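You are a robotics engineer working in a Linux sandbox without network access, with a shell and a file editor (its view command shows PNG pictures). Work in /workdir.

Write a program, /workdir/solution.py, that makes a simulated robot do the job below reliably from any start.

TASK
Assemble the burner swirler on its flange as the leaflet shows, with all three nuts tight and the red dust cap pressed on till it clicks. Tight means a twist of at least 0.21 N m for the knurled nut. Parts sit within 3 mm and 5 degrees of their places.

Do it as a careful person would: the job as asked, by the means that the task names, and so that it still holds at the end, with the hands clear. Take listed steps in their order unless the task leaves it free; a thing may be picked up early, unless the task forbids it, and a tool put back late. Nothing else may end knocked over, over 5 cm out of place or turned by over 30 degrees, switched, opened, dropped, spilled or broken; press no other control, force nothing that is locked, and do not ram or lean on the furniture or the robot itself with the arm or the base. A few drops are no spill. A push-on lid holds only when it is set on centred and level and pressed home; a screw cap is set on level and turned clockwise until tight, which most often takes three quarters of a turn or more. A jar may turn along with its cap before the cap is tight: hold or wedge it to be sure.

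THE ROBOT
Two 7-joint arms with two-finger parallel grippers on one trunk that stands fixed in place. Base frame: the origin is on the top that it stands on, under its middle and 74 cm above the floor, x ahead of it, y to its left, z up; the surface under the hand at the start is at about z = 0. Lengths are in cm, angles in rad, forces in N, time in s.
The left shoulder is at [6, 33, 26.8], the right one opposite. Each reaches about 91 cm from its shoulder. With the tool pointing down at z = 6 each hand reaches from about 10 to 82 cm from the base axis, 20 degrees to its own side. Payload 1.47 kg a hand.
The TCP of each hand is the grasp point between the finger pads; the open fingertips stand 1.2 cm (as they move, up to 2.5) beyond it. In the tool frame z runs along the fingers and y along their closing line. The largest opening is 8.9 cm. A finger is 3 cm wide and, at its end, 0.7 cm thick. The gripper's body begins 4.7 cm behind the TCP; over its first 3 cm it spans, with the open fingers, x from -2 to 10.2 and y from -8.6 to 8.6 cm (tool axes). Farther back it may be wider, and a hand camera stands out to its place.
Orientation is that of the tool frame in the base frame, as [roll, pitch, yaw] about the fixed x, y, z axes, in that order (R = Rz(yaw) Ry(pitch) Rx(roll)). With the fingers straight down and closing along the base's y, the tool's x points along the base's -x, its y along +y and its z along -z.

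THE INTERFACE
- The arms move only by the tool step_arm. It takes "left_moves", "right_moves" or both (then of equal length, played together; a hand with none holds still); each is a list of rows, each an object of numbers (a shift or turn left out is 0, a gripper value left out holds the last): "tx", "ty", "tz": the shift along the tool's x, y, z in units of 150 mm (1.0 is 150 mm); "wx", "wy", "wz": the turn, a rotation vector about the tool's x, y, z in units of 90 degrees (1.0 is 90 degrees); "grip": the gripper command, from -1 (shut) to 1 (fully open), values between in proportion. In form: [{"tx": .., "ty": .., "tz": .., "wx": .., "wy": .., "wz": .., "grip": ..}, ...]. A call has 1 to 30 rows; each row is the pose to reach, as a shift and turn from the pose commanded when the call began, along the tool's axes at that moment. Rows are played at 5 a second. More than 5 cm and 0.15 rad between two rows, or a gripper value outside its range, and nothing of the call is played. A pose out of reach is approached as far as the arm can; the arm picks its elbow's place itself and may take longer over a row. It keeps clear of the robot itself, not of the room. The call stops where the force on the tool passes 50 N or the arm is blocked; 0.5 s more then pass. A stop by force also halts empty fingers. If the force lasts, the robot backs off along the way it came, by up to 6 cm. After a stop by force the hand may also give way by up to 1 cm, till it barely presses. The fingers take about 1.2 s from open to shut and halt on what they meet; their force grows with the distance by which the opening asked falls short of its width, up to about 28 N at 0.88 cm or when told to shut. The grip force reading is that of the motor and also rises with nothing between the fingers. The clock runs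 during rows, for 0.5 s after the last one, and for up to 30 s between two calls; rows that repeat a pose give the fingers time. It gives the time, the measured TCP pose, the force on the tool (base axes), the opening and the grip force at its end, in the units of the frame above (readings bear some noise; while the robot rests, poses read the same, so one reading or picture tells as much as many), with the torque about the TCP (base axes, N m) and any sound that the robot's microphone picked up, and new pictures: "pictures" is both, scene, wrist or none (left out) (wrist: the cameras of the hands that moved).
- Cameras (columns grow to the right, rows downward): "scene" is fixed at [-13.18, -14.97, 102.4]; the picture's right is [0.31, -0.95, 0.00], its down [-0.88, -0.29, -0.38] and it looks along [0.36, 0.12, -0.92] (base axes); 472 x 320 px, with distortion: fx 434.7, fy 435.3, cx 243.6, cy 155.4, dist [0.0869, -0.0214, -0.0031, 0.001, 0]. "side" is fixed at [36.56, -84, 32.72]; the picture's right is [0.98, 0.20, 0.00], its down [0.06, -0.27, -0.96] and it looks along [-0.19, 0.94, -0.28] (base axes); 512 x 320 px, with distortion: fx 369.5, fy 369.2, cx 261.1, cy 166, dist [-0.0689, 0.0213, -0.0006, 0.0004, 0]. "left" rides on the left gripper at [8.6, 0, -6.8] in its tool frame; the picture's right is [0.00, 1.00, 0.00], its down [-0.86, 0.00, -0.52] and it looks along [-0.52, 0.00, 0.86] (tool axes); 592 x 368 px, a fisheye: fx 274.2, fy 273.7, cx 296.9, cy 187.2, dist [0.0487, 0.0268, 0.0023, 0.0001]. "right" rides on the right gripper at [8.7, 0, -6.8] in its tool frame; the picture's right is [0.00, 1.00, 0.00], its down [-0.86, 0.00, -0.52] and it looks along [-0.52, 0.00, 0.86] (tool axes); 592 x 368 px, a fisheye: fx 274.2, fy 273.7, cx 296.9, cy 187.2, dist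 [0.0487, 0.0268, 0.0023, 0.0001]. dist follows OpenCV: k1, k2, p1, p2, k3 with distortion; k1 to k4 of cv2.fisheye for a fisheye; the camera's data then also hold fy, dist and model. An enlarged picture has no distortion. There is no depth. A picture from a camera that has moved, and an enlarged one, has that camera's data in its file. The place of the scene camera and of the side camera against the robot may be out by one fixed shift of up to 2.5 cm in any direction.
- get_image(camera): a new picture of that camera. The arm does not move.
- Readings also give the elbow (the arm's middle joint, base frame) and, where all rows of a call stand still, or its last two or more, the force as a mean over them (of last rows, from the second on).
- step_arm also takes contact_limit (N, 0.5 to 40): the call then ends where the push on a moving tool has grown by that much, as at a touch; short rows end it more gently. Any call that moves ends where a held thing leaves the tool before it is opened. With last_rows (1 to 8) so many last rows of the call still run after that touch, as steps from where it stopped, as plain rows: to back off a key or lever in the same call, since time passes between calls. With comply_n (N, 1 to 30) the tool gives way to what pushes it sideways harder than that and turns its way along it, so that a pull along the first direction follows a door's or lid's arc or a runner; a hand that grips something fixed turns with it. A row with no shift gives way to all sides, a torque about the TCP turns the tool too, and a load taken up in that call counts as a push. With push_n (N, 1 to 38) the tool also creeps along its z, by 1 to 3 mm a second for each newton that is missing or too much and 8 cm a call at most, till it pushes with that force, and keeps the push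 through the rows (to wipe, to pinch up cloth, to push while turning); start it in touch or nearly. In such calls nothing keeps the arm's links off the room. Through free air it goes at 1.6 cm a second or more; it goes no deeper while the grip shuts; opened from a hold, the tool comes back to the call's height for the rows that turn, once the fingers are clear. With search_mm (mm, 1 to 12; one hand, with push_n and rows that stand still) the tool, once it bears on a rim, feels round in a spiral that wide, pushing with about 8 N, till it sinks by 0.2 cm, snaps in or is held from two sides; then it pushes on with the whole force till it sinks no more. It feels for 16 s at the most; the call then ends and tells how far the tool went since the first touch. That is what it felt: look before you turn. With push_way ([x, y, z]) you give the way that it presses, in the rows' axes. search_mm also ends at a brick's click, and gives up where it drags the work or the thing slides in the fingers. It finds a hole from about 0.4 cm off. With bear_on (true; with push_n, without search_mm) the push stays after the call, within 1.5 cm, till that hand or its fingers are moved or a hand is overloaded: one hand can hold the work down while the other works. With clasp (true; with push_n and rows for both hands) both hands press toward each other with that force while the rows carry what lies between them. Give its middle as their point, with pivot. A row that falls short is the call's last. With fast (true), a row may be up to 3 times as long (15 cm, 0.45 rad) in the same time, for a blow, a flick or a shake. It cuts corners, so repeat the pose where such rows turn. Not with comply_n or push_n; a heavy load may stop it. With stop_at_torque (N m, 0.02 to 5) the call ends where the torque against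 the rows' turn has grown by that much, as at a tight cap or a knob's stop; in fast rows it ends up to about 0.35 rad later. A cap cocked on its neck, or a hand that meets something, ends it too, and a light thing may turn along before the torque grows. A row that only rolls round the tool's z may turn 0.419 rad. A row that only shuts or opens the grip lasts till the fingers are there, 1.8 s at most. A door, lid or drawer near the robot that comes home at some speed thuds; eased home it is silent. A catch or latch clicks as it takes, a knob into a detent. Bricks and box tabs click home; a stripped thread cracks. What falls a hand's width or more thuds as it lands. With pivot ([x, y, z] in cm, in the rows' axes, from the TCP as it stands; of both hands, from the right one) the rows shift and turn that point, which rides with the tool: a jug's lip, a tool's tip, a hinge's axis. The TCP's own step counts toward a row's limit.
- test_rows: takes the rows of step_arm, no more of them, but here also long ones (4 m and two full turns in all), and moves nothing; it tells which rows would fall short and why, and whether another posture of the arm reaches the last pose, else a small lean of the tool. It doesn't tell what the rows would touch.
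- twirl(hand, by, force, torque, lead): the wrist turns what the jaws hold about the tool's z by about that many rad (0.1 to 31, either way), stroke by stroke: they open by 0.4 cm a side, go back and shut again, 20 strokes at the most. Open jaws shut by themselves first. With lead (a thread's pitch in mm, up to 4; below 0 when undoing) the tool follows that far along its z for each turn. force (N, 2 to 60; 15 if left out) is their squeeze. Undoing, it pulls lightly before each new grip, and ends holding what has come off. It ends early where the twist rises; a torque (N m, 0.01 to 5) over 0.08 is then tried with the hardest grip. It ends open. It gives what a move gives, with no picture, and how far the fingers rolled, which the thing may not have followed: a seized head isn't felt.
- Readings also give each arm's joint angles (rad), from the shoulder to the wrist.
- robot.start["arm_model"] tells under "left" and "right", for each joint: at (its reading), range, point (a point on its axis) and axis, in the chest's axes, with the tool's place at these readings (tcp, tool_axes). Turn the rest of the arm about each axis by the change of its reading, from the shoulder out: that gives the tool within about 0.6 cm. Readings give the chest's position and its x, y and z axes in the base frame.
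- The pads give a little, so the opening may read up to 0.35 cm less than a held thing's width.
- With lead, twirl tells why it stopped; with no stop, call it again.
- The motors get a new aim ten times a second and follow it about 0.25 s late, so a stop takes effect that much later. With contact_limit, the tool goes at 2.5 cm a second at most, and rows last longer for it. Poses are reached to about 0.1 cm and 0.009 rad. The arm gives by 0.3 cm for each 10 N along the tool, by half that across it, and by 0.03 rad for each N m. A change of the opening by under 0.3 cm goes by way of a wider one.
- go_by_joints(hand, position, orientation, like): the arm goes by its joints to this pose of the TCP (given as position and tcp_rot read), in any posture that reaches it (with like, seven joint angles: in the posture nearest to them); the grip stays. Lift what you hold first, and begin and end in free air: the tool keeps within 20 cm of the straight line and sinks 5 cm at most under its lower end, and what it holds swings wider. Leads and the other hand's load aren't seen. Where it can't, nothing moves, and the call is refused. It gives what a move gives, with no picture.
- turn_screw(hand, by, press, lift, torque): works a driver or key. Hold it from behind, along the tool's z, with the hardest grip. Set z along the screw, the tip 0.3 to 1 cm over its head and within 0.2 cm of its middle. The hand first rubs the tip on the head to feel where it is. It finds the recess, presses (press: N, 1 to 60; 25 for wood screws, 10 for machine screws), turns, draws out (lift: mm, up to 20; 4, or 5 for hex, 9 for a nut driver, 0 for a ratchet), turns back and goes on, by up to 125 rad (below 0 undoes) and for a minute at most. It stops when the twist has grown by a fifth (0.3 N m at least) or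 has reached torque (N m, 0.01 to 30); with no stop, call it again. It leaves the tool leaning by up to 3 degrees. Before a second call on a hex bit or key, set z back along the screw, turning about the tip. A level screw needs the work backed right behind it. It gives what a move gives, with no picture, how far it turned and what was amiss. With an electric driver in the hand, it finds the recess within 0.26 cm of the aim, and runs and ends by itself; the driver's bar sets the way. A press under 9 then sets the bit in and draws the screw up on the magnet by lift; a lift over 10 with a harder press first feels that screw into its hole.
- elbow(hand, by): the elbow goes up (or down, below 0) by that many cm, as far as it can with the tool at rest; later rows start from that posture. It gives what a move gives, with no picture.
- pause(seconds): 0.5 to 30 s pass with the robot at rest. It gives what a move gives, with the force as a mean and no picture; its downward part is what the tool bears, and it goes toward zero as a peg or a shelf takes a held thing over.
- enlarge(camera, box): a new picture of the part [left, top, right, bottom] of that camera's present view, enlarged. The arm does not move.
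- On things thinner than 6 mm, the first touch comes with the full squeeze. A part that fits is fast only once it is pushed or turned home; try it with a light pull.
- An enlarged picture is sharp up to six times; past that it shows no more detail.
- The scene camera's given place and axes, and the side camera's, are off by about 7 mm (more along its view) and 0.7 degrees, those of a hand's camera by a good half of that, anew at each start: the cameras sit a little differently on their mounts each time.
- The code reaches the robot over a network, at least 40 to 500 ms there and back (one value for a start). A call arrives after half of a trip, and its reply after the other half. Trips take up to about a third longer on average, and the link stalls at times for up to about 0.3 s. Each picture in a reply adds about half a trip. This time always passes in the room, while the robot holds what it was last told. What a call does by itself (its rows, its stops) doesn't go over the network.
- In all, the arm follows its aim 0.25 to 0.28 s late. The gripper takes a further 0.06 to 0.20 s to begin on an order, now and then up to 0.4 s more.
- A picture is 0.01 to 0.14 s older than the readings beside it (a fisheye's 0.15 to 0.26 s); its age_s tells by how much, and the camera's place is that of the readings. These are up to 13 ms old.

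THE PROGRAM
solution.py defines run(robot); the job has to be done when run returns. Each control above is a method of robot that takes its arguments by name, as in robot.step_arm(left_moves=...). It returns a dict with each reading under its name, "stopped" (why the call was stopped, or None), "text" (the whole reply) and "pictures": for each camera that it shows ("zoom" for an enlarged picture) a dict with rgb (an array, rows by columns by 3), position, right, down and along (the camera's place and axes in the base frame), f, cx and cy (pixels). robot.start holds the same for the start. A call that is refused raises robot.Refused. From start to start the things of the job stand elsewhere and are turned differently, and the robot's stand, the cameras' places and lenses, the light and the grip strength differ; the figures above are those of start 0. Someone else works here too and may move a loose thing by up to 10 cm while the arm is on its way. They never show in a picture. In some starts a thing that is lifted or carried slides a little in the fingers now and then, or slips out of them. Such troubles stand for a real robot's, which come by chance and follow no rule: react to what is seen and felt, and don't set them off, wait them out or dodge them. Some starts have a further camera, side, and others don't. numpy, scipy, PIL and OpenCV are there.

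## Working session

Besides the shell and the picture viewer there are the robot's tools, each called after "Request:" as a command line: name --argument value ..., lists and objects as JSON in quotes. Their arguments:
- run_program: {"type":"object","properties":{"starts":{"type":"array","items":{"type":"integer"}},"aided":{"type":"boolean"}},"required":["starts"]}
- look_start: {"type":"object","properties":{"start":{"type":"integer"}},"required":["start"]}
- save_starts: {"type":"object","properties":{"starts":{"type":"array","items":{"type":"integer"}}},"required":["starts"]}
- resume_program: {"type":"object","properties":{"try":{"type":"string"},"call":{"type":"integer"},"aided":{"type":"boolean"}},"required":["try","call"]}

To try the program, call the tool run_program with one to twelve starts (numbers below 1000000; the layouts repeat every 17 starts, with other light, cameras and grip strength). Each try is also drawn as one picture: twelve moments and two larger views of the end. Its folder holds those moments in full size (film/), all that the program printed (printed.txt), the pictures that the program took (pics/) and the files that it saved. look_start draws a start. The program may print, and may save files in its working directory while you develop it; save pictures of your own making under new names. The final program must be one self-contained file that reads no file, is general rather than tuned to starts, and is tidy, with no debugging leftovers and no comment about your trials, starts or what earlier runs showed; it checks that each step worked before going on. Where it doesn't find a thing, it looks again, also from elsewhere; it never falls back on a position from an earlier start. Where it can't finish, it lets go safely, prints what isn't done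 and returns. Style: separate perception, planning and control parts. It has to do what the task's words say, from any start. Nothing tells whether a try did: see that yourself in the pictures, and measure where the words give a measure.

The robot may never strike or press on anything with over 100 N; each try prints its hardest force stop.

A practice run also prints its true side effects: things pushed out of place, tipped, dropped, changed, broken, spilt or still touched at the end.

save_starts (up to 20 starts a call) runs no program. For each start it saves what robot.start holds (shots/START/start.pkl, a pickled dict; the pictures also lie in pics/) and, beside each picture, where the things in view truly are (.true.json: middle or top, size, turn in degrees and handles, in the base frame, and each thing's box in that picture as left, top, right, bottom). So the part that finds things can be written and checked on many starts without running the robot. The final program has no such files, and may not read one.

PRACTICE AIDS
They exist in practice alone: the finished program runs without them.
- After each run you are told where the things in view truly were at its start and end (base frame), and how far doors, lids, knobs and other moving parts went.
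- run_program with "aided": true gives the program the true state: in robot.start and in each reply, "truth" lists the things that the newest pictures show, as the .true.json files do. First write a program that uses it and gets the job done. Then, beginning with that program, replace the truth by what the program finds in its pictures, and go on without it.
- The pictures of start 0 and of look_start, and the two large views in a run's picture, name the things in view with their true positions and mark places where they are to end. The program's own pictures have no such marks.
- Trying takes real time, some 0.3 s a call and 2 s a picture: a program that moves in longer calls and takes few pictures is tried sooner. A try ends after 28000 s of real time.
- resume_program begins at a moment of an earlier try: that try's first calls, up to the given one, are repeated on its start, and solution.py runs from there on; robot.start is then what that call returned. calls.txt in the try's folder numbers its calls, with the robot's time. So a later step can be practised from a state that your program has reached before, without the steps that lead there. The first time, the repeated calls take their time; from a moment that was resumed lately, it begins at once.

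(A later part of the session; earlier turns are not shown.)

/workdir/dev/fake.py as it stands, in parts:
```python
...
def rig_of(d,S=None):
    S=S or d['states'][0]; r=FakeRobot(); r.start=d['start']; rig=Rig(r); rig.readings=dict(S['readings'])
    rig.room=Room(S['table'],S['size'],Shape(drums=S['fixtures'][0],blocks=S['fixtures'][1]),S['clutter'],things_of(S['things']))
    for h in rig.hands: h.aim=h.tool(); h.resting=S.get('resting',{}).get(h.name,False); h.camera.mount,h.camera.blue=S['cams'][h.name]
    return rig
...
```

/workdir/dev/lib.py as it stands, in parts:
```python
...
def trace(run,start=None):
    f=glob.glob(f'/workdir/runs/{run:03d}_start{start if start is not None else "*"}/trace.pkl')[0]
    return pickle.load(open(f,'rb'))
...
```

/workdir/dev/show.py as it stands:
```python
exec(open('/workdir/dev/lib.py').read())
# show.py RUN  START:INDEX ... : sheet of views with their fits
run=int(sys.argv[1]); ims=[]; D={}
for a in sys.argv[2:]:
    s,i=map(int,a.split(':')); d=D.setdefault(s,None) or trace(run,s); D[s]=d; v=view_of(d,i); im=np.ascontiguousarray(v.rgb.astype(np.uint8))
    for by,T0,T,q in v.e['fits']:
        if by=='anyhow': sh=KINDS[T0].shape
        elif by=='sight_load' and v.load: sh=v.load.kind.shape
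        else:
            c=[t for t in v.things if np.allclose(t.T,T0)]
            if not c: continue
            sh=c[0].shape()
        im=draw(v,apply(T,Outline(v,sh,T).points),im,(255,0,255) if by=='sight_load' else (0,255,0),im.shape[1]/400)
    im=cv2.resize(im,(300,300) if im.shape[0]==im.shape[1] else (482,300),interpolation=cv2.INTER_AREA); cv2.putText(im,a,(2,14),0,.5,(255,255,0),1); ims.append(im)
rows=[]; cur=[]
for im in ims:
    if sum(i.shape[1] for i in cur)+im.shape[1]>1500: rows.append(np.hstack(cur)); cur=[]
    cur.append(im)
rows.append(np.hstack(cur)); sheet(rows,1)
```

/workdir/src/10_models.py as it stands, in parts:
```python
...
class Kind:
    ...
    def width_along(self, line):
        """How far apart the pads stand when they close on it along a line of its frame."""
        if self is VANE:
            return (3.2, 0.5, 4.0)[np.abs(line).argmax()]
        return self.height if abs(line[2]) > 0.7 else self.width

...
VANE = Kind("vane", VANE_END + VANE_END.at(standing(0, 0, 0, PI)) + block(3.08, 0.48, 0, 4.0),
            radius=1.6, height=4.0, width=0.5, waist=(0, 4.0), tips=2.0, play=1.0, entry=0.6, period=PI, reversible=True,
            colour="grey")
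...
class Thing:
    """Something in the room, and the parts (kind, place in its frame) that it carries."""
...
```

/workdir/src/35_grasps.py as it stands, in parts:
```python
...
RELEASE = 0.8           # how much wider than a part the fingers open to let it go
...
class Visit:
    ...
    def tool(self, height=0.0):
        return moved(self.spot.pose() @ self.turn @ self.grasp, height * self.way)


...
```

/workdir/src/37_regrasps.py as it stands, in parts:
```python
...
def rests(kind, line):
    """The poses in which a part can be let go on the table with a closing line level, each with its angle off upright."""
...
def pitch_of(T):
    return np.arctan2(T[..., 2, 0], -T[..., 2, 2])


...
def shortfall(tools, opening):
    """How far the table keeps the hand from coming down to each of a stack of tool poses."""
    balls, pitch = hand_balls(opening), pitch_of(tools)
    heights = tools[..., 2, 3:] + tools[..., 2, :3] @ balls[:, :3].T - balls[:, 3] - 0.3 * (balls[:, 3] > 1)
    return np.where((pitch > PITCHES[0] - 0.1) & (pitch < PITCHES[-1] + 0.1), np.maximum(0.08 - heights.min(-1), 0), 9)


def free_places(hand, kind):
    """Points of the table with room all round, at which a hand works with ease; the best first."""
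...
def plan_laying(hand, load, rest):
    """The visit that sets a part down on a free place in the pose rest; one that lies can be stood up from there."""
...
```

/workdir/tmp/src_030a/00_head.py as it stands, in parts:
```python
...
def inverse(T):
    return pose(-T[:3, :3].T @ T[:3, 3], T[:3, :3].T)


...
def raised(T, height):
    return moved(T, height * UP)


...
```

```bash
cd /workdir; sed -n 62,69p runs/031_start54/trace.txt | cut -c1-190; cat dev/fake.py | head -40; cat > tmp/t3.py <<'E'
exec(open('/workdir/dev/fake.py').read())
d=trace(31,54); S=[s for s in d['states'] if 'finds no place' in s.get('failed','')][0]
print(S['local'].keys()); rig=rig_of(d,S); h=rig.hands[1]; G=S['local']['grasp']; print(G)
load=Thing(VANE,inverse(G)); h.load=load; line=S['local']['line']; print(line, 'pitch now',np.degrees(pitch_of(h.tool())))
for off,rest in rests(VANE,line):
    gap=shortfall(rest@G,VANE.width_along(line)+RELEASE)
    print('off %.2f gap %.2f pitch %.0f'%(off,gap,np.degrees(pitch_of(rest@G))),(rest@G)[:3,3], bool(gap<1 and plan_laying(h,load,raised(rest,gap))))
print(len(free_places(h,VANE)))
E
python3 tmp/t3.py; python3 dev/show.py 31 54:82 54:86 54:87 54:88
```

```text
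 559.8 == regrasp vane: right at [41.29 17.18  0.68] lean 84 pitch 18 heading 34 w 4.0 cost 0.9 call 306
 597.5   see #86 sight/come_down q=0.60 d=[-0.36  0.54  0.  ] yaw 0.008 lean 1.464
 601.2   see #87 sight/come_down q=0.83 d=[ 0.36 -0.49  0.  ] yaw 0.001 lean 1.464
 603.4   centred [ 0.12 -0.12  1.56] calls 2
 605.0   come_down by -1.57 limit 5 -> ok [39.52 18.04  3.74] F [-0.1 -0.7 -0.3]
 606.4   shut 3.98 26.0
 607.5   see #88 take/fetch q=1.00 d=[ 0.05 -0.03  0.  ] yaw -0.016 lean 1.464
 610.0 FAILED-RAISED the right hand finds no place to set the vane down ['plan_set_down', 'set_down', 'stand_aside', 'fetch']
exec(open('/workdir/dev/lib.py').read())
class FakeRobot: pass
def rig_of(d,S=None):
    S=S or d['states'][0]; r=FakeRobot(); r.start=d['start']; rig=Rig(r); rig.readings=dict(S['readings'])
    rig.room=Room(S['table'],S['size'],Shape(drums=S['fixtures'][0],blocks=S['fixtures'][1]),S['clutter'],things_of(S['things']))
    for h in rig.hands: h.aim=h.tool(); h.resting=S.get('resting',{}).get(h.name,False); h.camera.mount,h.camera.blue=S['cams'][h.name]
    return rig
LOG=[]; STAT={'legs':0}
def _swing(s,q):
    T=s.arm.tool(q); r=s.rig.readings; STAT['legs']+=1
    r[s.name+'_joint angles']=q; r[s.name+'_position']=T[:3,3]; r[s.name+'_tcp_rot']=Rotation.from_matrix(T[:3,:3]).as_euler('xyz'); s.aim=T
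Hand.swing=_swing
Hand.grip=lambda s,w:s.rig.readings.update({s.name+'_opening':w})
Hand.look=lambda s,p=None:None
def deg(v): return '%s%.0f'%(v.hand.name[0],np.degrees(pitch_of(v.tool())))+('/' if v.way[2]<.99 else '')+('c%.0f'%v.cost if v.cost>2.5 else '')
def take(visit,kind):
    h=visit.hand; w=kind.width_along((visit.turn@visit.grasp)[:3,1]); h.grip(w+kind.play); LOG.append(deg(visit)); h.travel(visit.q); h.grip(w)
    h.rig.room.remove(visit.spot); h.load=Thing(kind,inverse(visit.turn@visit.grasp))
def put(hand,seats):
    kind=hand.load.kind; v=plan_put(hand,hand.load,seats)
    if not v: raise BadHold('noput')
    hand.travel(v.q); hand.load=None; hand.grip(hand.opening()+RELEASE); v.spot.thing.carries.append((kind,v.spot.place)); LOG.append('>c%.0f'%v.cost if v.cost>2.5 else '>'); return v.spot
def set_down(hand):
    kind=hand.load.kind; v=plan_set_down(hand,hand.load); LOG.append('_'+deg(v)+'(%.0f,%.0f)'%tuple(v.spot.pose()[:2,3])); hand.travel(v.q); hand.load=None
    T=v.spot.thing.T
    if lean_of(T)<.4: T=standing(*T[:2,3],0,yaw_of(T))
    if kind.reversible and T[2,2]<-.5: T=T@pose(kind.height*UP,about(0,PI))
    LOG.append('L%.0f'%np.degrees(lean_of(T))); STAT['laid']=Thing(kind,raised(T,-apply(T,kind.shape.points)[:,2].min())); return STAT['laid']
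def examine(rig,kind,middle):
    n=len(views_round(rig,middle,9+1.8*kind.size()))
    if n<4: LOG.append('views%d'%n)
    return STAT['laid']
def tighten(rig,spot):
    v,roll=plan_strokes(rig.hands,spot); v.hand.grip(3.5); v.hand.travel(v.q); LOG.append('t%s%.1f'%(v.hand.name[0],roll))
def press_cap(rig,spot):
    v=plan_press(rig.hands,spot); v.hand.grip(0); v.hand.travel(v.q); LOG.append('p')
def back_off(hand): pass
def check_seated(*a): pass
def find_again(rig,thing): LOG.append('refind')
_rec=recover
dict_keys(['grasp', 'line', 'off', 'rest', 'gap'])
[[ 0.81  0.02  0.59 -1.85]
 [-0.59 -0.01  0.81 -2.4 ]
 [ 0.02 -1.    0.    2.04]
 [ 0.    0.    0.    1.  ]]
[ 0. -0. -1.] pitch now 17.401471676741952
off 1.57 gap 9.00 pitch 126 [-2.4   0.04 -0.25] False
off 1.57 gap 0.08 pitch 36 [-1.85  0.04  2.65] False
off 1.57 gap 9.00 pitch -54 [2.4  0.04 3.45] False
off 1.57 gap 9.00 pitch -144 [ 1.85  0.04 -2.15] False
188
```

View /workdir/tmp/a.png

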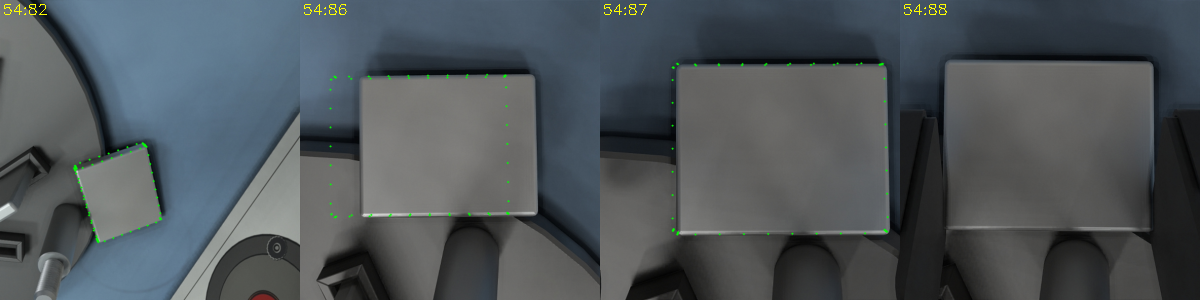

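```bash
cd /workdir; cp -r src tmp/src_031; cat src/30_planning.py; cat dev/ed.py
```

```text
# ======================================================================
# Planning: what is in the way, which posture reaches a pose, and by which route
# ======================================================================

@dataclass
class Reach:
    """A posture for the first of some poses, the room left round the arm in all of them, and its cost."""
    T: np.ndarray
    q: np.ndarray
    clearance: float
    cost: float


def ball_gaps(middles, radii, others):
    """For each posture, the least gap between its balls (n, m, 3) and other balls, fixed or per posture."""
    squares = ((middles ** 2).sum(-1)[..., None] + (others[..., :3] ** 2).sum(-1)[..., None, :]
               - 2 * middles @ np.swapaxes(others[..., :3], -1, -2))
    return (np.sqrt(np.maximum(squares, 0)) - radii[:, None] - others[..., None, :, 3]).min((1, 2))


def body_balls(arm, q, opening, column=True):
    hand = hand_balls(opening)
    return np.vstack([np.c_[arm.balls(arm.frames(q))[0], arm.radii], arm.column if column else arm.column[:0],
                      np.c_[apply(arm.tool(q), hand[:, :3]), hand[:, 3]]])


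class Planner:
    """Plans for one arm while the other stands still."""

    ROLLS = np.arange(-2.9, 2.95, 0.145)
    AMPLE = 3.0     # more clearance than this is worth nothing
    CEILING = 66.0  # the hand stays well under the head of the camera pole

    def __init__(self, arm, room, other_balls, opening, load=None, touched=(), shunned=()):
        """load: points of what the hand holds, in the tool's frame; touched: things that the hand may be at;
        shunned: postures that have failed."""
        self.arm, self.room, self.shunned = arm, room, shunned
        self.fixed = np.vstack([pole_balls(), other_balls + [0, 0, 0, 1.5]])
        self.hand = hand_balls(opening)
        if load is not None:
            self.hand = np.vstack([self.hand, np.c_[load, np.zeros(len(load))]])
        self.solids = [(thing, thing.solid(), thing in touched) for thing in room.things]
        self.leeway = 0.6 * ((self.hand[:, 3] < 1) & bool(touched))   # fingers that feel their way may pass closer

    def hand_clearance(self, R, p):
        """The room left round the hand at tool poses R (n, 3, 3), p (n, 3)."""
        middles, radii = p[:, None] + self.hand[:, :3] @ R.transpose(0, 2, 1), self.hand[:, 3]
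        gaps = self.room.distance(middles) - radii + self.leeway
        for thing, solid, touched in self.solids:
            near = (np.linalg.norm(middles - thing.T[:3, 3], axis=-1) < thing.kind.radius + 14) & (radii >= 0.1 * touched)
            if near.any():
                gap = solid.distance(middles[near]) - radii[np.nonzero(near)[1]]
                gaps[near] = np.minimum(gaps[near], 15 * gap + 2 if touched else 2 * gap - 0.5)
        gaps = np.min([gaps.min(1), ball_gaps(middles, radii, np.vstack([self.fixed, self.arm.column])),
                       4 * ball_gaps(middles, radii, self.arm.guard) - 0.4, self.CEILING - p[:, 2]], 0)
        return np.where((middles[..., 2] - radii).min(1) < -0.1, -9.0, gaps)

    def arm_clearance(self, q):
        """The room left round the links, and between the hand and the upper arm, in postures (n, 7)."""
        arm, frames = self.arm, self.arm.frames(q)
        middles, (R, p) = arm.balls(frames), frames[7]
        bulky = self.hand[self.hand[:, 3] > 1]
        outer = np.concatenate([middles[:, arm.links > 4], p[:, None] + bulky[:, :3] @ R.transpose(0, 2, 1)], 1)
        outer_radii = np.r_[arm.radii[arm.links > 4], bulky[:, 3]]
        upper = np.concatenate([middles, np.broadcast_to(arm.radii[:, None], (len(p), len(arm.radii), 1))], -1)
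        return np.min([(np.minimum(self.room.distance(middles), self.room.headroom(middles)) - arm.radii).min(1),
                       ball_gaps(middles, arm.radii, self.fixed),
                       ball_gaps(outer, outer_radii, arm.guard),
                       ball_gaps(outer, outer_radii, upper[:, :6])], 0)

    def in_sight(self, point, eye):
        """Whether neither the room nor the robot's fixed parts stand between a point and an eye."""
        ray = point + (eye - point) * np.linspace(0.15, 1, 16)[:, None]
        return (self.room.distance(ray).min() > -0.5
                and ball_gaps(ray[None], np.zeros(len(ray)), np.vstack([self.fixed, self.arm.core]))[0] > 0.5)

    def clearance(self, q):
        return np.minimum(self.arm_clearance(q), self.hand_clearance(*self.arm.frames(q)[7]))

    def reach(self, poses, near, roll=0.0):
        """The best posture that passes through poses, and can roll the tool that far either way; None if there is none."""
        arm, stack = self.arm, np.array(poses)
        hand = self.hand_clearance(stack[:, :3, :3], stack[:, :3, 3]).min()
        if hand < 0:
            return None
        q = np.array([arm.postures(T, self.ROLLS) for T in poses])
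        q = q[:, np.isfinite(q).all((0, 2))]
        q = q[:, (np.abs(q - q[0]).max((0, 2)) < 1.2) & (np.abs(q[0, :, 4]) < 1.35) & (q[0, :, 5] > 0.1)
              & (np.abs(q[0, :, 2]) < 1.9) & (np.abs(q[0, :, 6]) < 2.9 - 1.15 * roll)]
        if not q.size:
            return None
        clearance = np.minimum(hand, self.arm_clearance(q.reshape(-1, 7)).reshape(q.shape[:2]).min(0))
        to_limit = np.minimum(q - arm.limits[:, 0], arm.limits[:, 1] - q).min((0, 2))
        cost = (np.maximum(self.AMPLE - clearance, 0) ** 2 + 0.8 * q[0, :, 4] ** 2 + 0.25 * np.abs(q[0, :, 2])
                + 0.15 * np.abs(q[0] - near).max(1) + 8 * np.maximum(0.25 - to_limit, 0)
                + 6 * np.maximum(0.9 - q[:, :, 3].min(0), 0) + 4 * np.abs(q - q[0]).max((0, 2)) ** 2)
        cost[clearance < 0] = np.inf
        for posture in self.shunned:
            cost[np.abs(q[0] - posture).max(1) < 0.4] = np.inf
        best = cost.argmin()
        return Reach(poses[0], q[0, best], clearance[best], cost[best]) if np.isfinite(cost[best]) else None

    def free(self, a, b, margin):
        """Whether the straight way between two postures keeps the margin, or what its ends have."""
        count = int(np.abs(b - a).max() / 0.035) + 4
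        clearance = self.clearance(a + (b - a) * np.linspace(0, 1, count)[:, None])
        share = np.linspace(0, 1, count)
        ease = margin * np.abs(b - a).max() / 0.25
        needed = np.minimum(margin, np.minimum(clearance[0] + ease * share, clearance[-1] + ease * (1 - share)) - 0.4)
        return (clearance >= needed).all()

    def pieces(self, a, b):
        """Postures that cut a move of the joints till the tool strays and sinks little; else the robot finds a way of its own."""
        share = np.linspace(0, 1, 21)[:, None]
        p = self.arm.frames(a + (b - a) * share)[7][1]
        if np.linalg.norm(p - p[0] - (p[-1] - p[0]) * share, axis=1).max() < 15 and p[:, 2].min() > p[[0, -1], 2].min() - 3:
            return [b]
        return self.pieces(a, (a + b) / 2) + self.pieces((a + b) / 2, b)

    def route(self, start, goal, trail=(), barred=()):
        """Postures that lead from start to goal by straight moves of the joints. trail: postures it has been in."""
        if (tuple(start), tuple(goal)) not in barred and self.free(start, goal, 2.0):
            return [goal]
        for margin, explore in ((2.0, False), (1.5, True), (0.7, True)):
            nodes = self.waypoints(start, goal, trail, margin)
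            if path := self.shortest(np.array([start, goal] + nodes), margin, barred):
                return path
            if explore and (nodes := self.explore(start, goal, margin)):
                if path := self.shortest(np.array([start, goal] + nodes), margin - 0.2, barred):
                    return path
        raise NoWay("no free way for the arm")

    def shortest(self, nodes, margin, barred):
        """The shortest free way from the first of some postures to the second, by way of the others; None if there is none."""
        cost = 0.6 + np.abs(nodes[:, None] - nodes).max(-1) + 0.02 * self.arm.frames(nodes)[7][1][:, 2]
        known = set()
        while True:
            length, before = dijkstra(np.where(np.isfinite(cost), cost, 0), indices=0, return_predecessors=True)
            if not np.isfinite(length[1]):
                return None
            path = [1]
            while path[0] != 0:
                path.insert(0, before[path[0]])
            for leg in zip(path, path[1:]):
                a, b = nodes[list(leg)]
                if leg not in known and ((tuple(a), tuple(b)) in barred or not self.free(a, b, margin)):
                    cost[leg] = np.inf
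                    break
                known.add(leg)
            else:
                return list(nodes[path[1:]])

    def explore(self, start, goal, margin):
        """Postures that join start and goal, from two random trees that grow toward each other; none if these do not meet."""
        low = np.maximum(np.minimum(start, goal) - 1.1, self.arm.limits[:, 0])
        high = np.minimum(np.maximum(start, goal) + 1.1, self.arm.limits[:, 1])
        trees = [[[start]], [[goal]]]   # each branch holds the whole way from its root
        for target in np.random.default_rng(0).uniform(low, high, (500, 7)):
            ends = []
            for tree in trees:
                branch = min(tree, key=lambda branch: np.linalg.norm((branch[-1] - target)[:6]))
                way = np.linspace(branch[-1], target, int(np.abs(target - branch[-1]).max() / 0.035) + 2)
                clearance = self.clearance(way)
                count = np.argmin(np.r_[clearance >= min(margin, clearance[0] - 1e-6), False])
                if count < min(4, len(way)):
                    break
                target = way[count - 1 if count == len(way) else count * 3 // 4]
                tree.append(branch + [target])
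                ends.append(tree[-1])
            if len(ends) == 2 and np.allclose(ends[0][-1], ends[1][-1]):
                return ends[0][1:] + ends[1][1:-1]
            trees.reverse()
        return []

    def waypoints(self, start, goal, trail, margin):
        """Postures over, and drawn back from, both ends of a move, and some in the open between them."""
        arm, nodes = self.arm, list(trail)
        for q in (start, goal, (start + goal) / 2):
            T = arm.tool(q)
            out = unit((T[:3, 3] - arm.shoulder) * [1, 1, 0])
            shifts = [h * UP for h in (4, 9, 16, 26)] + [-8 * T[:3, 2]]
            shifts += [h * UP + d * out for h in (6, 18) for d in (-12, 10)]
            for shift in shifts:
                options = arm.postures(moved(T, shift), q[6] + np.linspace(-0.6, 0.6, 9))
                if np.isfinite(options).any():
                    nodes.append(options[np.nanargmin(np.abs(options - q).sum(1))])
            nodes += [arm.upright(np.arctan2(out[1], out[0]), lean, bend, roll) for roll in (0.0, q[6])
                      for lean, bend in ((-1.05, 2.3), (-0.65, 2.2), (-0.2, 1.9))]
        nodes = np.array(nodes)
        nodes = nodes[((nodes > arm.limits[:, 0]) & (nodes < arm.limits[:, 1])).all(1)]
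        return list(nodes[self.clearance(nodes) >= margin])


def cheapest(options):
    return min((option for option in options if option), key=lambda option: option.cost, default=None)


def plan_rests(planner, near, needed):
    """Postures, best first, in which an arm waits, drawn in and clear of the balls that the other arm needs."""
    arm = planner.arm
    q = np.array([arm.upright(azimuth, lean, bend, roll) for azimuth in np.arange(-10, 11) * PI / 12
                  for lean, bend in ((-0.85, 2.3), (-0.55, 2.25), (-0.25, 2.0)) for roll in (0, -PI / 2, PI / 2)])
    gaps = [ball_gaps(balls[None, :, :3], balls[:, 3], needed)[0]
            for balls in (body_balls(arm, posture, 8.9, column=False) for posture in q)]
    cost = (2 * np.maximum(planner.AMPLE - planner.clearance(q), 0) ** 2 + 0.1 * np.maximum(14 - np.array(gaps), 0) ** 2
            + np.abs(q - near).max(1) + 0.5 * np.abs(q[:, 0]) + 0.2 * np.abs(q[:, 6]))
    return q[np.argsort(cost)[:(cost < cost.min() + 12).sum()]]


def rank_viewpoints(camera, arm, points, lacking, screens):
    """Tool poses, best first, with how much detail each would add at points of the table that lack it."""
    ranked = []
    for radius in (22, 36, 50):
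        for azimuth in np.arange(-5, 6) * PI / 7:
            for heading in azimuth + np.radians([-135, -45, 45, 135]):
                T = pose(arm.shoulder * [1, 1, 0] + polar(radius, azimuth, 32), pointing_down(heading))
                eye = T @ camera.mount
                shown = camera.lens.shows(apply(inverse(eye), points), border=12)
                detail = detail_at(points[shown], eye[:3, 3], camera.lens, screens + finger_shape(8.9).at(T))
                ranked.append((np.clip(detail - (ENOUGH_DETAIL - lacking[shown]), 0, lacking[shown]).sum(), T))
    return sorted(ranked, key=lambda entry: -entry[0])
import glob
def sub(prefix,a,b,n=1):
    path=glob.glob(f'/workdir/src/{prefix}*.py')[0] if not prefix.startswith(('dev','/')) else prefix
    s=open(path).read(); assert a in s,(path,a); open(path,'w').write(s.replace(a,b,n))
def between(prefix,a,b,new):
    """replace from the start of a up to (not including) b"""
    path=glob.glob(f'/workdir/src/{prefix}*.py')[0]
    s=open(path).read(); i=s.index(a); j=s.index(b,i) if b else len(s); open(path,'w').write(s[:i]+new+s[j:])
```

```bash
cd /workdir; cat src/50_survey_moves.py; grep -n "FAILED" runs/031_start51/trace.txt | cut -c1-230
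```

```text
# ======================================================================
# Control: looking round
# ======================================================================

# Places close to the robot and high over the table from which each hand looks first, and its turns there.
LOOKOUTS = {"right": ((18, -14, 36), (135, 45, -45, -135)), "left": ((30, 30, 36), (-135, -45, 45, 135))}


def frame_round(T, radius, height):
    return apply(T, (circle(radius, 0, 12) + circle(radius, height, 12)).points)


def draw_in(hand):
    """Lifts the hand and brings it toward its shoulder, which is safe before anything is known of the room."""
    foot = hand.arm.shoulder * [1, 1, 0]
    out = (hand.aim[:3, 3] - foot) * [1, 1, 0]
    hand.move(raised(hand.aim, 36 - hand.aim[2, 3]), 4.5)
    hand.move(moved(hand.aim, -out * max(0, 1 - 30 / np.linalg.norm(out))), 4.5)


def circle_round(hand, position, turns, points=None):
    """Views from one place, with the camera turned by each of turns (degrees) from the way the arm reaches."""
    azimuth = np.arctan2(*(position - hand.arm.shoulder)[1::-1])
    return [hand.look(points) for turn in turns if hand.visit(pose(position, pointing_down(azimuth + np.radians(turn))))]


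def look_round(rig):
    views = []
    for hand in rig.hands[::-1]:
        own = [] if hand.load else circle_round(hand, np.array(LOOKOUTS[hand.name][0], float), LOOKOUTS[hand.name][1])
        hand.camera.blue = hand.camera.blue or table_blueness(own)
        views += own
    return views


def calibrate_hand(hand, flange):
    """Finds how the hand's camera sits on its mount, from views of the flange."""
    frame = apply(flange.T, (circle(10.4, 0) + circle(9.2, 7)).points)
    views = circle_round(hand, flange.T[:3, 3] + 30 * UP, (-120, 0, 120), frame)
    views += circle_round(hand, flange.T[:3, 3] + 16 * UP, (135, 45, -45, -135), frame)
    if len(views) < 3:
        raise Failed(f"the {hand.name} hand cannot look at the flange from enough sides")
    for reach in (1.8, 0.3):
        flange.T, quality = calibrate(hand.camera, views, FLANGE, flange.T, reach)
    if quality < 0.7:
        raise Failed(f"the {hand.name} camera does not show the flange clearly")


def look_further(rig, views, count):
    """Adds up to count views of those parts of the table that the views so far show poorly."""
    room = rig.room
    screens = sum((foot.solid() for foot in rig.feet), room.fixtures)
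    for _ in range(count):
        points, lacking = TopView(views, room.table, room.size, 0.6, room.fixtures).wanting(screens)
        ranked = [(gain, T, hand) for hand in rig.hands if not hand.load
                  for gain, T in rank_viewpoints(hand.camera, hand.arm, points, lacking, screens) if gain > 25]
        for _, T, hand in sorted(ranked, key=lambda entry: -entry[0]):
            if hand.visit(T):
                views.append(hand.look())
                break
        else:
            return


def survey(rig):
    """Maps the room, calibrates both cameras and finds the things of the job."""
    for hand in rig.hands:
        draw_in(hand)
    views = look_round(rig)
    rig.room, top = map_room(views, rig.feet, KIT[:1])
    if not rig.room.things:
        raise Failed("the flange was not found")
    flange = rig.room.things[0]
    for hand in rig.hands:
        calibrate_hand(hand, flange)
    rig.room, top = map_room(views, rig.feet, [], [flange])
    look_further(rig, views, 5)
    rig.room, top = map_room(views, rig.feet, KIT[1:], [flange])
    for cover in rig.room.of_kind(COVER):
        top.orient(cover)
    for rack in rig.room.of_kind(RACK):
        take_stock(rig, rack)


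def views_round(rig, point, distance, frame=None):
    """Views of a point from up to four sides, with the TCP about that far from it."""
    hands = sorted((hand for hand in rig.hands if not hand.load), key=lambda hand: np.linalg.norm(point - hand.arm.shoulder))
    views = []
    for sector in np.radians([135, 45, -45, -135]):
        options = []
        for order, hand in enumerate(hands):
            azimuth = np.arctan2(*(point - hand.arm.shoulder)[1::-1])
            planner = hand.planner(8.9)
            for turn, tilt, extra in product((0, 0.5, -0.5), (0, -0.3, -0.55), (0, 7)):
                R = pointing_down(azimuth + sector + turn, tilt)
                T = pose(point - (distance + extra) * R[:, 2], R)
                reach = planner.in_sight(point, (T @ hand.camera.mount)[:3, 3]) and planner.reach([T], hand.joints())
                if reach:
                    options.append((reach.cost + 3 * order + abs(turn) - 4 * tilt + 0.3 * extra, T, hand))
        for _, T, hand in sorted(options, key=lambda option: option[0])[:4]:
            if hand.visit(T):
                if hand.opening() < 8:
                    hand.grip(8.9)
                views.append(hand.look(frame))
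                break
    return views


def take_stock(rig, rack):
    """Sees from all round how the holder stands, and which of its pockets hold a vane."""
    views = views_round(rig, rack.middle(), 18, frame_round(rack.T, RACK.radius + 1, RACK.height))
    if not views:
        raise Failed("no hand can look at the vane holder")
    rack.T, pockets = filled_pockets(views, rack.T)
    rack.carries = [(VANE, pocket) for pocket in pockets]


def known_shape(rig):
    return sum((thing.solid() for thing in rig.room.things + rig.feet), Shape())


def examine(rig, kind, middle):
    """Looks closely for a part that the room does not list, within a few cm of a point; returns it as it lies, or None."""
    size = kind.size()
    views = views_round(rig, middle, 9 + 1.8 * size, frame_round(pose(middle - 1.5 * UP), size + 2.8, 3))
    if len(views) < 2:
        return None
    seats = [raised(seat.pose(), height) for seat in rig.room.free_seats(kind) if apart(seat.pose(), pose(middle)) < size + 1.5
             for height in (-0.8, 0, 0.8)]
    T, quality = locate_anyhow(views, kind, middle, 2.2 + 0.25 * size, known_shape(rig), seats)
    return Thing(kind, come_to_rest(kind, T)) if quality > 0.82 else None


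def search(rig, thing):
    """Corrects the pose of a thing that the room does not list: looks round where it was, and then all over the table."""
    room, kind, near, views, tried = rig.room, thing.kind, thing.middle(), [], []
    for look in (lambda: views.extend(views_round(rig, near * [1, 1, 0], 24)),
                 lambda: views.extend(look_round(rig)), lambda: look_further(rig, views, 5)):
        look()
        if not views:
            continue
        top = TopView(views, room.table, room.size, 0.3, room.fixtures)
        upright = [] if kind is VANE else top.find(kind, 1, room.things + rig.feet)
        if kind in (FLANGE, RACK):
            if upright:
                thing.T = upright[0].T if kind.oblong else pose(upright[0].T[:3, 3], thing.T[:3, :3])
                return take_stock(rig, thing) if kind is RACK else top.orient(thing)
            continue
        below = [Thing(kind, seat.pose()) for seat in room.free_seats(kind) if apart(seat.pose(), pose(near)) < 1.5]
        places = chain((other.middle() for other in upright + below), likely_places(views, room, kind, known_shape(rig), near))
        for place in islice((place for place in places if all(np.linalg.norm(place - other) > 1.5 for other in tried)), 5):
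            tried.append(place)
            if found := examine(rig, kind, place):
                thing.T = found.T
                return
    raise Failed(f"the {kind.name} was not found")


def find_again(rig, thing):
    """Finds a thing that is no longer where it was."""
    rig.room.things.remove(thing)
    try:
        search(rig, thing)
    finally:
        rig.room.things.append(thing)
110: 596.8 FAILED-RAISED the vane does not sit in its place ['__init__', 'check_seated', 'put', 'fit_one']
384:2034.9 FAILED-RAISED go_by_joints was refused: it found no way there; nothing moved ['call', 'swing', 'follow_route', 'travel']
385:2036.8 FAILED-RAISED go_by_joints was refused: it found no way there; nothing moved ['call', 'swing', 'follow_route', 'travel']
386:2038.5 FAILED-RAISED go_by_joints was refused: it found no way there; nothing moved ['call', 'swing', 'follow_route', 'travel']
387:2040.1 FAILED-RAISED go_by_joints was refused: it found no way there; nothing moved ['call', 'swing', 'follow_route', 'travel']
388:2041.7 FAILED-RAISED go_by_joints was refused: it found no way there; nothing moved ['call', 'swing', 'follow_route', 'travel']
389:2041.7 FAILED-RAISED the left arm refuses that posture ['follow_route', 'travel', 'come_down', 'take']
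392:2057.3 FAILED-RAISED go_by_joints was refused: it found no way there; nothing moved ['call', 'swing', 'follow_route', 'travel']
393:2059.3 FAILED-RAISED go_by_joints was refused: it found no way there; nothing moved ['call', 'swing', 'follow_route', 'travel']
394:2060.9 FAILED-RAISED go_by_joints was refused: it found no way there; nothing moved ['call', 'swing', 'follow_route', 'travel']
395:2062.6 FAILED-RAISED go_by_joints was refused: it found no way there; nothing moved ['call', 'swing', 'follow_route', 'travel']
396:2064.2 FAILED-RAISED go_by_joints was refused: it found no way there; nothing moved ['call', 'swing', 'follow_route', 'travel']
397:2064.2 FAILED-RAISED the left arm refuses that posture ['follow_route', 'travel', 'come_down', 'take']
400:2106.9 FAILED-RAISED go_by_joints was refused: it found no way there; nothing moved ['call', 'swing', 'follow_route', 'travel']
401:2109.2 FAILED-RAISED go_by_joints was refused: it found no way there; nothing moved ['call', 'swing', 'follow_route', 'travel']
402:2111.0 FAILED-RAISED go_by_joints was refused: it found no way there; nothing moved ['call', 'swing', 'follow_route', 'travel']
403:2112.8 FAILED-RAISED go_by_joints was refused: it found no way there; nothing moved ['call', 'swing', 'follow_route', 'travel']
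404:2114.6 FAILED-RAISED go_by_joints was refused: it found no way there; nothing moved ['call', 'swing', 'follow_route', 'travel']
405:2114.6 FAILED-RAISED the left arm refuses that posture ['follow_route', 'travel', 'come_down', 'take']
408:2131.2 FAILED-RAISED go_by_joints was refused: it found no way there; nothing moved ['call', 'swing', 'follow_route', 'travel']
```

```bash
cd /workdir; sed -n '96,116p;380,430p' runs/031_start51/trace.txt | grep -v "found no way" | cut -c1-170; sed -n 260,420p src/10_models.py
```

```text
 521.3   centred [-0.    0.04  2.91] calls 0
 524.8   come_down by -2.91 limit 5 -> ok [23.02 35.77  5.7 ] F [-0.8  0.7  0.2]
 526.5   shut 0.49 26.7
 527.9   see #63 take/fetch q=0.59 d=[-0.44 -0.12  0.  ] yaw 0.082 lean 0.000
 534.9   see #64 sight_load/sight q=0.76 d=[-0.05 -0.01 -0.82] yaw -0.013 lean 0.019
 534.9   see #64 sight/line_up q=0.73 d=[0.04 0.03 0.  ] yaw 0.006 lean 0.000
 541.8   see #65 sight_load/sight q=0.73 d=[-0.   -0.02  0.03] yaw -0.001 lean 0.013
 541.8   see #65 sight/line_up q=0.82 d=[-0.07  0.02  0.  ] yaw 0.000 lean 0.000
 546.3   centred [-0.09  0.04  1.31] calls 3
 548.9   push_home by -1.41 limit 5 -> stop [18.46 10.82  6.63] F [-0.9  0.6  0.4]
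 567.7   felt (2, 9) [18.39 10.61  6.38] [0.4 1.7 7.6] None [('the left tool went since the first touch', [-0.08, -0.16, -0.26]), ('head pan, tilt', [0.058, 1.169])]
 569.1   home over 0.07 off [-0.05 -0.19] F [-0.1  1.5  7.5] w 0.49
 574.0   see #66 check_seated/put q=1.00 d=[ 0.46 -0.41  0.28] yaw -0.009 lean 0.252
 596.8   EXAMINED vane #[67, 68, 69, 70] near [17.7  11.31  3.  ] q=0.95 at [17.87 11.18  3.37] lean 16 truth [17.9 11.2  3.3] 16
 596.8 FAILED-RAISED the vane does not sit in its place ['__init__', 'check_seated', 'put', 'fit_one']
 596.8 == vane: right at [18.3  10.84  1.45] lean 16 pitch -16 heading 142 cost 2.7 call 302
 621.4   see #71 sight/come_down q=1.00 d=[-0.01  0.02  0.  ] yaw -0.007 lean 0.276
 626.1   see #72 sight/come_down q=0.98 d=[-0.05  0.02  0.  ] yaw -0.009 lean 0.276
 626.1   centred [0.04 0.   2.98] calls 0
 629.7   come_down by -2.98 limit 5 -> ok [17.29 11.59  5.71] F [0.4 0.4 0.3]
 631.4   shut 0.44 26.3
1995.4   stroke 0.60/0.03 lim 0.23 turned 0.34 STOP [11.05  7.31  8.63] F [ 0.2 -0.9 -0.6] M -0.12 w 2.77
2001.4   see #155 check_seated/tighten q=0.95 d=[ 0.05  0.09 -0.17] yaw 0.000 lean 0.057
2001.4 == copper ring: left at [ 1.8 23.6  0. ] lean 0 pitch -28 heading -113 cost 5.9 call 1034
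2001.4 == regrasp copper ring: left at [ 1.8 23.6  0. ] lean 0 pitch 63 heading 45 w 5.6 cost 2.1 call 1034
2041.7 FAILED-RAISED the left arm refuses that posture ['follow_route', 'travel', 'come_down', 'take']
2041.7 == copper ring: left at [ 1.8 23.6  0. ] lean 0 pitch -28 heading -113 cost 6.0 call 1043
2041.7 == regrasp copper ring: left at [ 1.8 23.6  0. ] lean 0 pitch 63 heading 45 w 5.6 cost 2.2 call 1043
2064.2 FAILED-RAISED the left arm refuses that posture ['follow_route', 'travel', 'come_down', 'take']
2064.2 == copper ring: left at [ 1.8 23.6  0. ] lean 0 pitch -28 heading -113 cost 6.0 call 1048
2064.2 == regrasp copper ring: left at [ 1.8 23.6  0. ] lean 0 pitch 63 heading 45 w 5.6 cost 2.3 call 1048
2114.6 FAILED-RAISED the left arm refuses that posture ['follow_route', 'travel', 'come_down', 'take']
2114.6 == copper ring: left at [ 1.8 23.6  0. ] lean 0 pitch -28 heading -113 cost 5.9 call 1059
2114.6 == regrasp copper ring: left at [ 1.8 23.6  0. ] lean 0 pitch -27 heading -113 w 5.6 cost 6.5 call 1059
2151.1   see #156 sight/come_down q=0.95 d=[-0.09  0.13  0.  ] yaw 0.000 lean 0.000
2156.1   see #157 sight/come_down q=0.92 d=[-0.04 -0.    0.  ] yaw 0.000 lean 0.000
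2156.1   centred [ 0.05 -0.01  1.71] calls 0
2159.0   come_down by -1.71 limit 5 -> ok [ 1.7 23.6  2.9] F [ 0.8  1.1 -0.7]
2161.2   shut 5.54 27.3
2162.6   see #158 take/fetch q=0.82 d=[-0.05  0.1   0.  ] yaw 0.000 lean 0.000
2171.3   see #159 sight_load/sight q=0.83 d=[0.02 0.02 0.03] yaw -0.000 lean 0.014
2171.3   see #159 sight/line_up q=0.62 d=[-0.03 -0.08  0.  ] yaw -0.003 lean 0.000
2175.6   see #160 sight_load/sight q=0.95 d=[ 0.03 -0.01  0.02] yaw 0.000 lean 0.007
2175.6   see #160 sight/line_up q=0.71 d=[ 0.01 -0.    0.  ] yaw 0.000 lean 0.000
2175.6   centred [ 0.04 -0.03  4.09] calls 0
2182.0   push_home by -4.19 limit 5 -> stop [19.06  6.32  8.41] F [-0.7  0.9 -0.7]
2183.3   home over 0.15 off [-0.07  0.04] F [ 0.2  0.  -0.9] w 5.54
2187.8   see #161 check_seated/put q=1.00 d=[-0.03  0.02  0.03] yaw -0.002 lean 0.003
2187.8 == dust cap: left at [ 22.2 -33.1   0. ] lean 0 pitch 0 heading 45 cost 4.0 call 1088
2199.4   see #162 sight/come_down q=1.00 d=[0.06 0.16 0.  ] yaw 0.000 lean 0.000
2204.0   see #163 sight/come_down q=0.93 d=[0.05 0.03 0.  ] yaw 0.000 lean 0.000
2204.0   centred [0.   0.   2.38] calls 0
2207.0   come_down by -2.38 limit 5 -> ok [ 22.15 -32.88   2.46] F [-0.9 -0.3  0.2]
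2209.2   shut 5.17 28.0
2210.6   see #164 take/fetch q=0.81 d=[ 0.07 -0.    0.  ] yaw 0.000 lean 0.000
2218.7   see #165 sight_load/sight q=0.70 d=[-0.02 -0.01  0.01] yaw 0.002 lean 0.017
            gap = ndimage.map_coordinates(self.clutter, p[:2], order=1, mode="nearest")
            best = np.minimum(best, np.hypot(gap, np.maximum(p[2] - self.CLUTTER_HEIGHT, 0)))
        return best - 0.8

    def headroom(self, points):
        """How far each point is from the table and from the space that the things of the job may take up on it."""
        over = points[..., 2] - self.THINGS_HEIGHT
        if not self.things:
            return over
        beside = np.min([np.linalg.norm(points[..., :2] - thing.T[:2, 3], axis=-1) - thing.kind.radius - 3
                         for thing in self.things], 0)
        return np.minimum(points[..., 2] - 1.5, np.where(beside > 0, np.hypot(beside, np.maximum(over, 0)), over))

    def mapped(self):
        return self.table is not None

    def of_kind(self, kind):
        return [thing for thing in self.things if thing.kind is kind]

    def at(self, spot):
        """The thing of a spot, and what that stands on."""
        return [thing for thing in self.things
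                if thing is spot.thing or thing.kind.footprint(apply(inverse(thing.T), spot.pose()[:3, 3])) < 2.0]

    def supplies(self, kind):
        """The spots of the parts of a kind, in groups that go in turn: first those that lie on something else."""
        loose = [Spot(thing) for thing in self.of_kind(kind)]
        racked = [Spot(rack, place) for rack in self.of_kind(RACK) for held, place in rack.carries if held is kind]
        on_top = [spot for spot in loose if len(self.at(spot)) > 1]
        return [spots for spots in (on_top, [spot for spot in loose if spot not in on_top], racked) if spots]

    def free_seats(self, kind):
        """The spots of the flange that still lack a part of a kind."""
        return [Spot(flange, place) for flange in self.of_kind(FLANGE) for place in STEPS[kind]
                if not any(held is kind and apart(at, place) < 0.1 for held, at in flange.carries)]

    def remove(self, spot):
        if spot.thing.kind in (RACK, FLANGE):
            spot.thing.carries = [entry for entry in spot.thing.carries if entry[1] is not spot.place]
        else:
            self.things.remove(spot.thing)


def fingertips(opening):
    """How far the fingertips stand beyond the TCP."""
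    return np.sqrt(5.5 ** 2 - (0.49 * opening - 0.8145) ** 2) - 3.004


def finger_shape(opening):
    """The fingers as the hand's camera sees them, in the tool's frame."""
    tip, side = fingertips(opening), opening / 2
    finger = (block(3.2, 0.7, tip - 4.1, tip + 0.05).at(standing(0, side + 0.42))
              + block(1.8, 0.8, tip - 4.1, tip - 0.7).at(standing(0, side + 1.1))
              + block(3.6, 3.1, -9, tip - 4.0).at(standing(0, side + 1.65)))
    return finger + finger.at(standing(0, 0, 0, PI)) + block(4.4, 10, -14, -4.7)


def hand_balls(opening):
    """Balls (x, y, z, radius) in the tool's frame that cover the hand and its camera."""
    tip, side = fingertips(opening), opening / 2
    finger = [(x, side + 0.35, tip - back, 0.42) for x in (-1.2, 0, 1.2) for back in (0.42, 2, 3.6)]
    finger += [(0, side + 0.7, tip - 1.5, 0.7), (0, side + 0.7, tip - 3, 0.7), (0, side + 1.2, tip - 5.7, 1.7),
               (0, 0.4 * opening + 3.2, -6, 2.0), (0, 0.2 * opening + 3.3, -8, 2.2), (0, 2.4, -7.2, 2.7),
               (-4.2, 1, -9, 2.1), (-4.2, 1, -11.5, 2.1), (0, 3.8, -16, 1.9)]
    return np.vstack([finger, np.array(finger) * [1, -1, 1, 1],
                      [(0, 0, -11, 4.6), (9.2, 0, -7.8, 2.4), (5.8, 0, -10, 1.5)]])


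def pole_balls():
    """Balls that cover the camera pole between the arms."""
    mast = [(-0.29 * (z - 12), 0, z, 2.3) for z in np.arange(14, 84, 3.0)]
    foot = [(*polar(2.5, a)[:2], z, 2.7) for a in np.arange(8) * PI / 4 for z in (2, 6)]
    return np.array(mast + foot + [(x, 0, 11, 3.2 if x < -5 else 2.6) for x in np.arange(-8.5, 8, 2.6)])


class Arm:
    """Kinematics of one arm, and the balls that cover its links."""

    UPPER = np.array([5.25, 0, 29.3])
    FORE = np.array([7.75, 0, -34.25])
    WRIST = np.array([7.6, 0, -24.68])
    FLIP = np.diag([1.0, -1.0, -1.0])
    # link, middle in the right arm's link frame (the left arm mirrors it), radius
    BALLS = [
        (2, (0, 0, 0), 5.6), (2, (0, 6.8, 0), 5.2), (2, (0, 7.0, 6), 4.6), (2, (0, 4.0, 11), 5.2),
        (2, (0, 0, 14.5), 5.0), (3, (0, 0, 20), 4.9), (3, (2.5, 0, 25), 5.2), (3, (5.25, 0, 29.3), 5.3),
        (3, (5.25, -4, 29.3), 5.0),
        (4, (0, -6.3, 0), 4.8), (4, (4.0, -6.0, -5), 4.6), (4, (7.75, -3.5, -10), 4.8), (4, (7.75, 0, -14), 4.6),
        (5, (0, 0, 16), 4.3), (5, (0, -3.5, 11.5), 4.0), (5, (0, -6.5, 6), 3.6), (5, (0, -5.5, 0), 4.4),
        (6, (0, 0, 0), 5.2), (6, (4, 0, 0), 4.8), (6, (7.6, 0, 0.5), 4.6), (6, (7.6, 0, -4), 4.4),
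        (6, (7.6, 0, -8), 4.4), (6, (7.6, 0, -12), 4.4),
    ]

    def __init__(self, model, chest):
        self.shoulder = np.array(chest, float) + model["point"][0]
        self.signs = np.array([np.sign(model["axis"][0][2]), 1] * 4)[:7]
        self.limits = np.array(model["range"]) + [0.1, -0.1]
        self.links = np.array([ball[0] for ball in self.BALLS])
        self.radii = np.array([ball[2] for ball in self.BALLS])
        column = [(0, 0, z, 5.2) for z in (5, 9, 13, 17, 21)] + [(-7.5, 0, 3, 2.8)]
        column += [(*polar(5.3, a)[:2], 0.3, 1.2) for a in np.arange(14) * PI / 7]
        self.column = np.array(column) + [*self.shoulder[:2], 0, 0]
        self.core = np.vstack([self.column, [*self.shoulder, 7.0], [*self.shoulder + 9 * UP, 6.0]])
        # The room round both columns that the robot keeps its hands out of.
        self.guard = np.array([(self.shoulder[0] + x, y * self.shoulder[1], z, 7.1)
                               for x in (-1.0, 1.5) for y in (-1, 1) for z in np.arange(5.4, 25, 2.7)])

    def frames(self, q):
        """The axes and the origin of links 2 to 7 for joint angles of shape (n, 7)."""
        q = np.atleast_2d(q) * self.signs
        R2 = about(2, q[:, 0]) @ about(1, q[:, 1])
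        R3 = R2 @ about(2, q[:, 2])
        R4 = R3 @ about(1, q[:, 3] - PI)
        R5 = R4 @ about(2, -q[:, 4])
        R6 = R5 @ about(1, q[:, 5])
        shoulder = np.tile(self.shoulder, (len(q), 1))
        elbow = shoulder + R3 @ self.UPPER
        wrist = elbow + R4 @ self.FORE
        tool = R6 @ about(2, -q[:, 6]) @ self.FLIP
        return {2: (R2, shoulder), 3: (R3, shoulder), 4: (R4, elbow), 5: (R5, wrist),
                6: (R6, wrist), 7: (tool, wrist + R6 @ self.WRIST)}

    def upright(self, azimuth, lean, bend, roll):
        """The posture with the arm in one vertical plane and the tool pointing down."""
        return np.array([azimuth * self.signs[0], lean, 0, bend, 0, PI - bend - lean, roll])

    def tool(self, q):
        R, p = self.frames(q)[7]
        return pose(p[0], R[0])

    def balls(self, frames):
        return np.stack([frames[link][1] + frames[link][0] @ (np.array(middle) * [1, self.signs[0], 1])
                         for link, middle, _ in self.BALLS], 1)

    def postures(self, T, rolls):
        """Two elbow-up postures that reach T for each angle of the last joint; nan where there is none."""
        rolls = np.asarray(rolls, float) * self.signs[6]
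        R6 = T[:3, :3] @ self.FLIP @ about(2, rolls)
        reach = T[:3, 3] - R6 @ self.WRIST - self.shoulder
        a, b = np.linalg.norm(self.UPPER), np.linalg.norm(self.FORE)
        with np.errstate(invalid="ignore", divide="ignore"):
            bend = np.arccos(((reach ** 2).sum(1) - a * a - b * b) / (2 * a * b))
            knee = bend + np.arctan2(*self.UPPER[::2]) - np.arctan2(*self.FORE[::2])
            flat = self.UPPER + about(1, knee) @ self.FORE
            slope = np.arctan2(flat[:, 0], flat[:, 2])[:, None]
            e1, hinge = unit(reach), R6[:, :, 1]
            along = (hinge * e1).sum(1, keepdims=True)
            across = hinge - along * e1
            c = -along / np.tan(knee[:, None] - slope) / np.linalg.norm(across, axis=1, keepdims=True)
            side = np.cross(e1, unit(across)) * np.sqrt(1 - c * c)
            e2 = c * unit(across) - side * np.sign(side[:, 2:])
            x3 = np.sin(slope) * e1 + np.cos(slope) * e2
            z3 = np.cos(slope) * e1 - np.sin(slope) * e2
            R3 = np.stack([x3, np.cross(z3, x3), z3], -1)
            M = (R3 @ about(1, knee)).transpose(0, 2, 1) @ R6
            outer = [knee + PI, np.arctan2(M[:, 0, 1], M[:, 1, 1]), np.arctan2(-M[:, 2, 0], M[:, 2, 2]), rolls]
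            q = np.vstack([np.stack([np.arctan2(s * z3[:, 1], s * z3[:, 0]), s * np.arccos(z3[:, 2]),
                                     np.arctan2(s * R3[:, 2, 1], -s * R3[:, 2, 0])] + outer, 1)
                           for s in (1, -1)]) * self.signs
            q[~((q > self.limits[:, 0]) & (q < self.limits[:, 1])).all(1)] = np.nan
        return q
```

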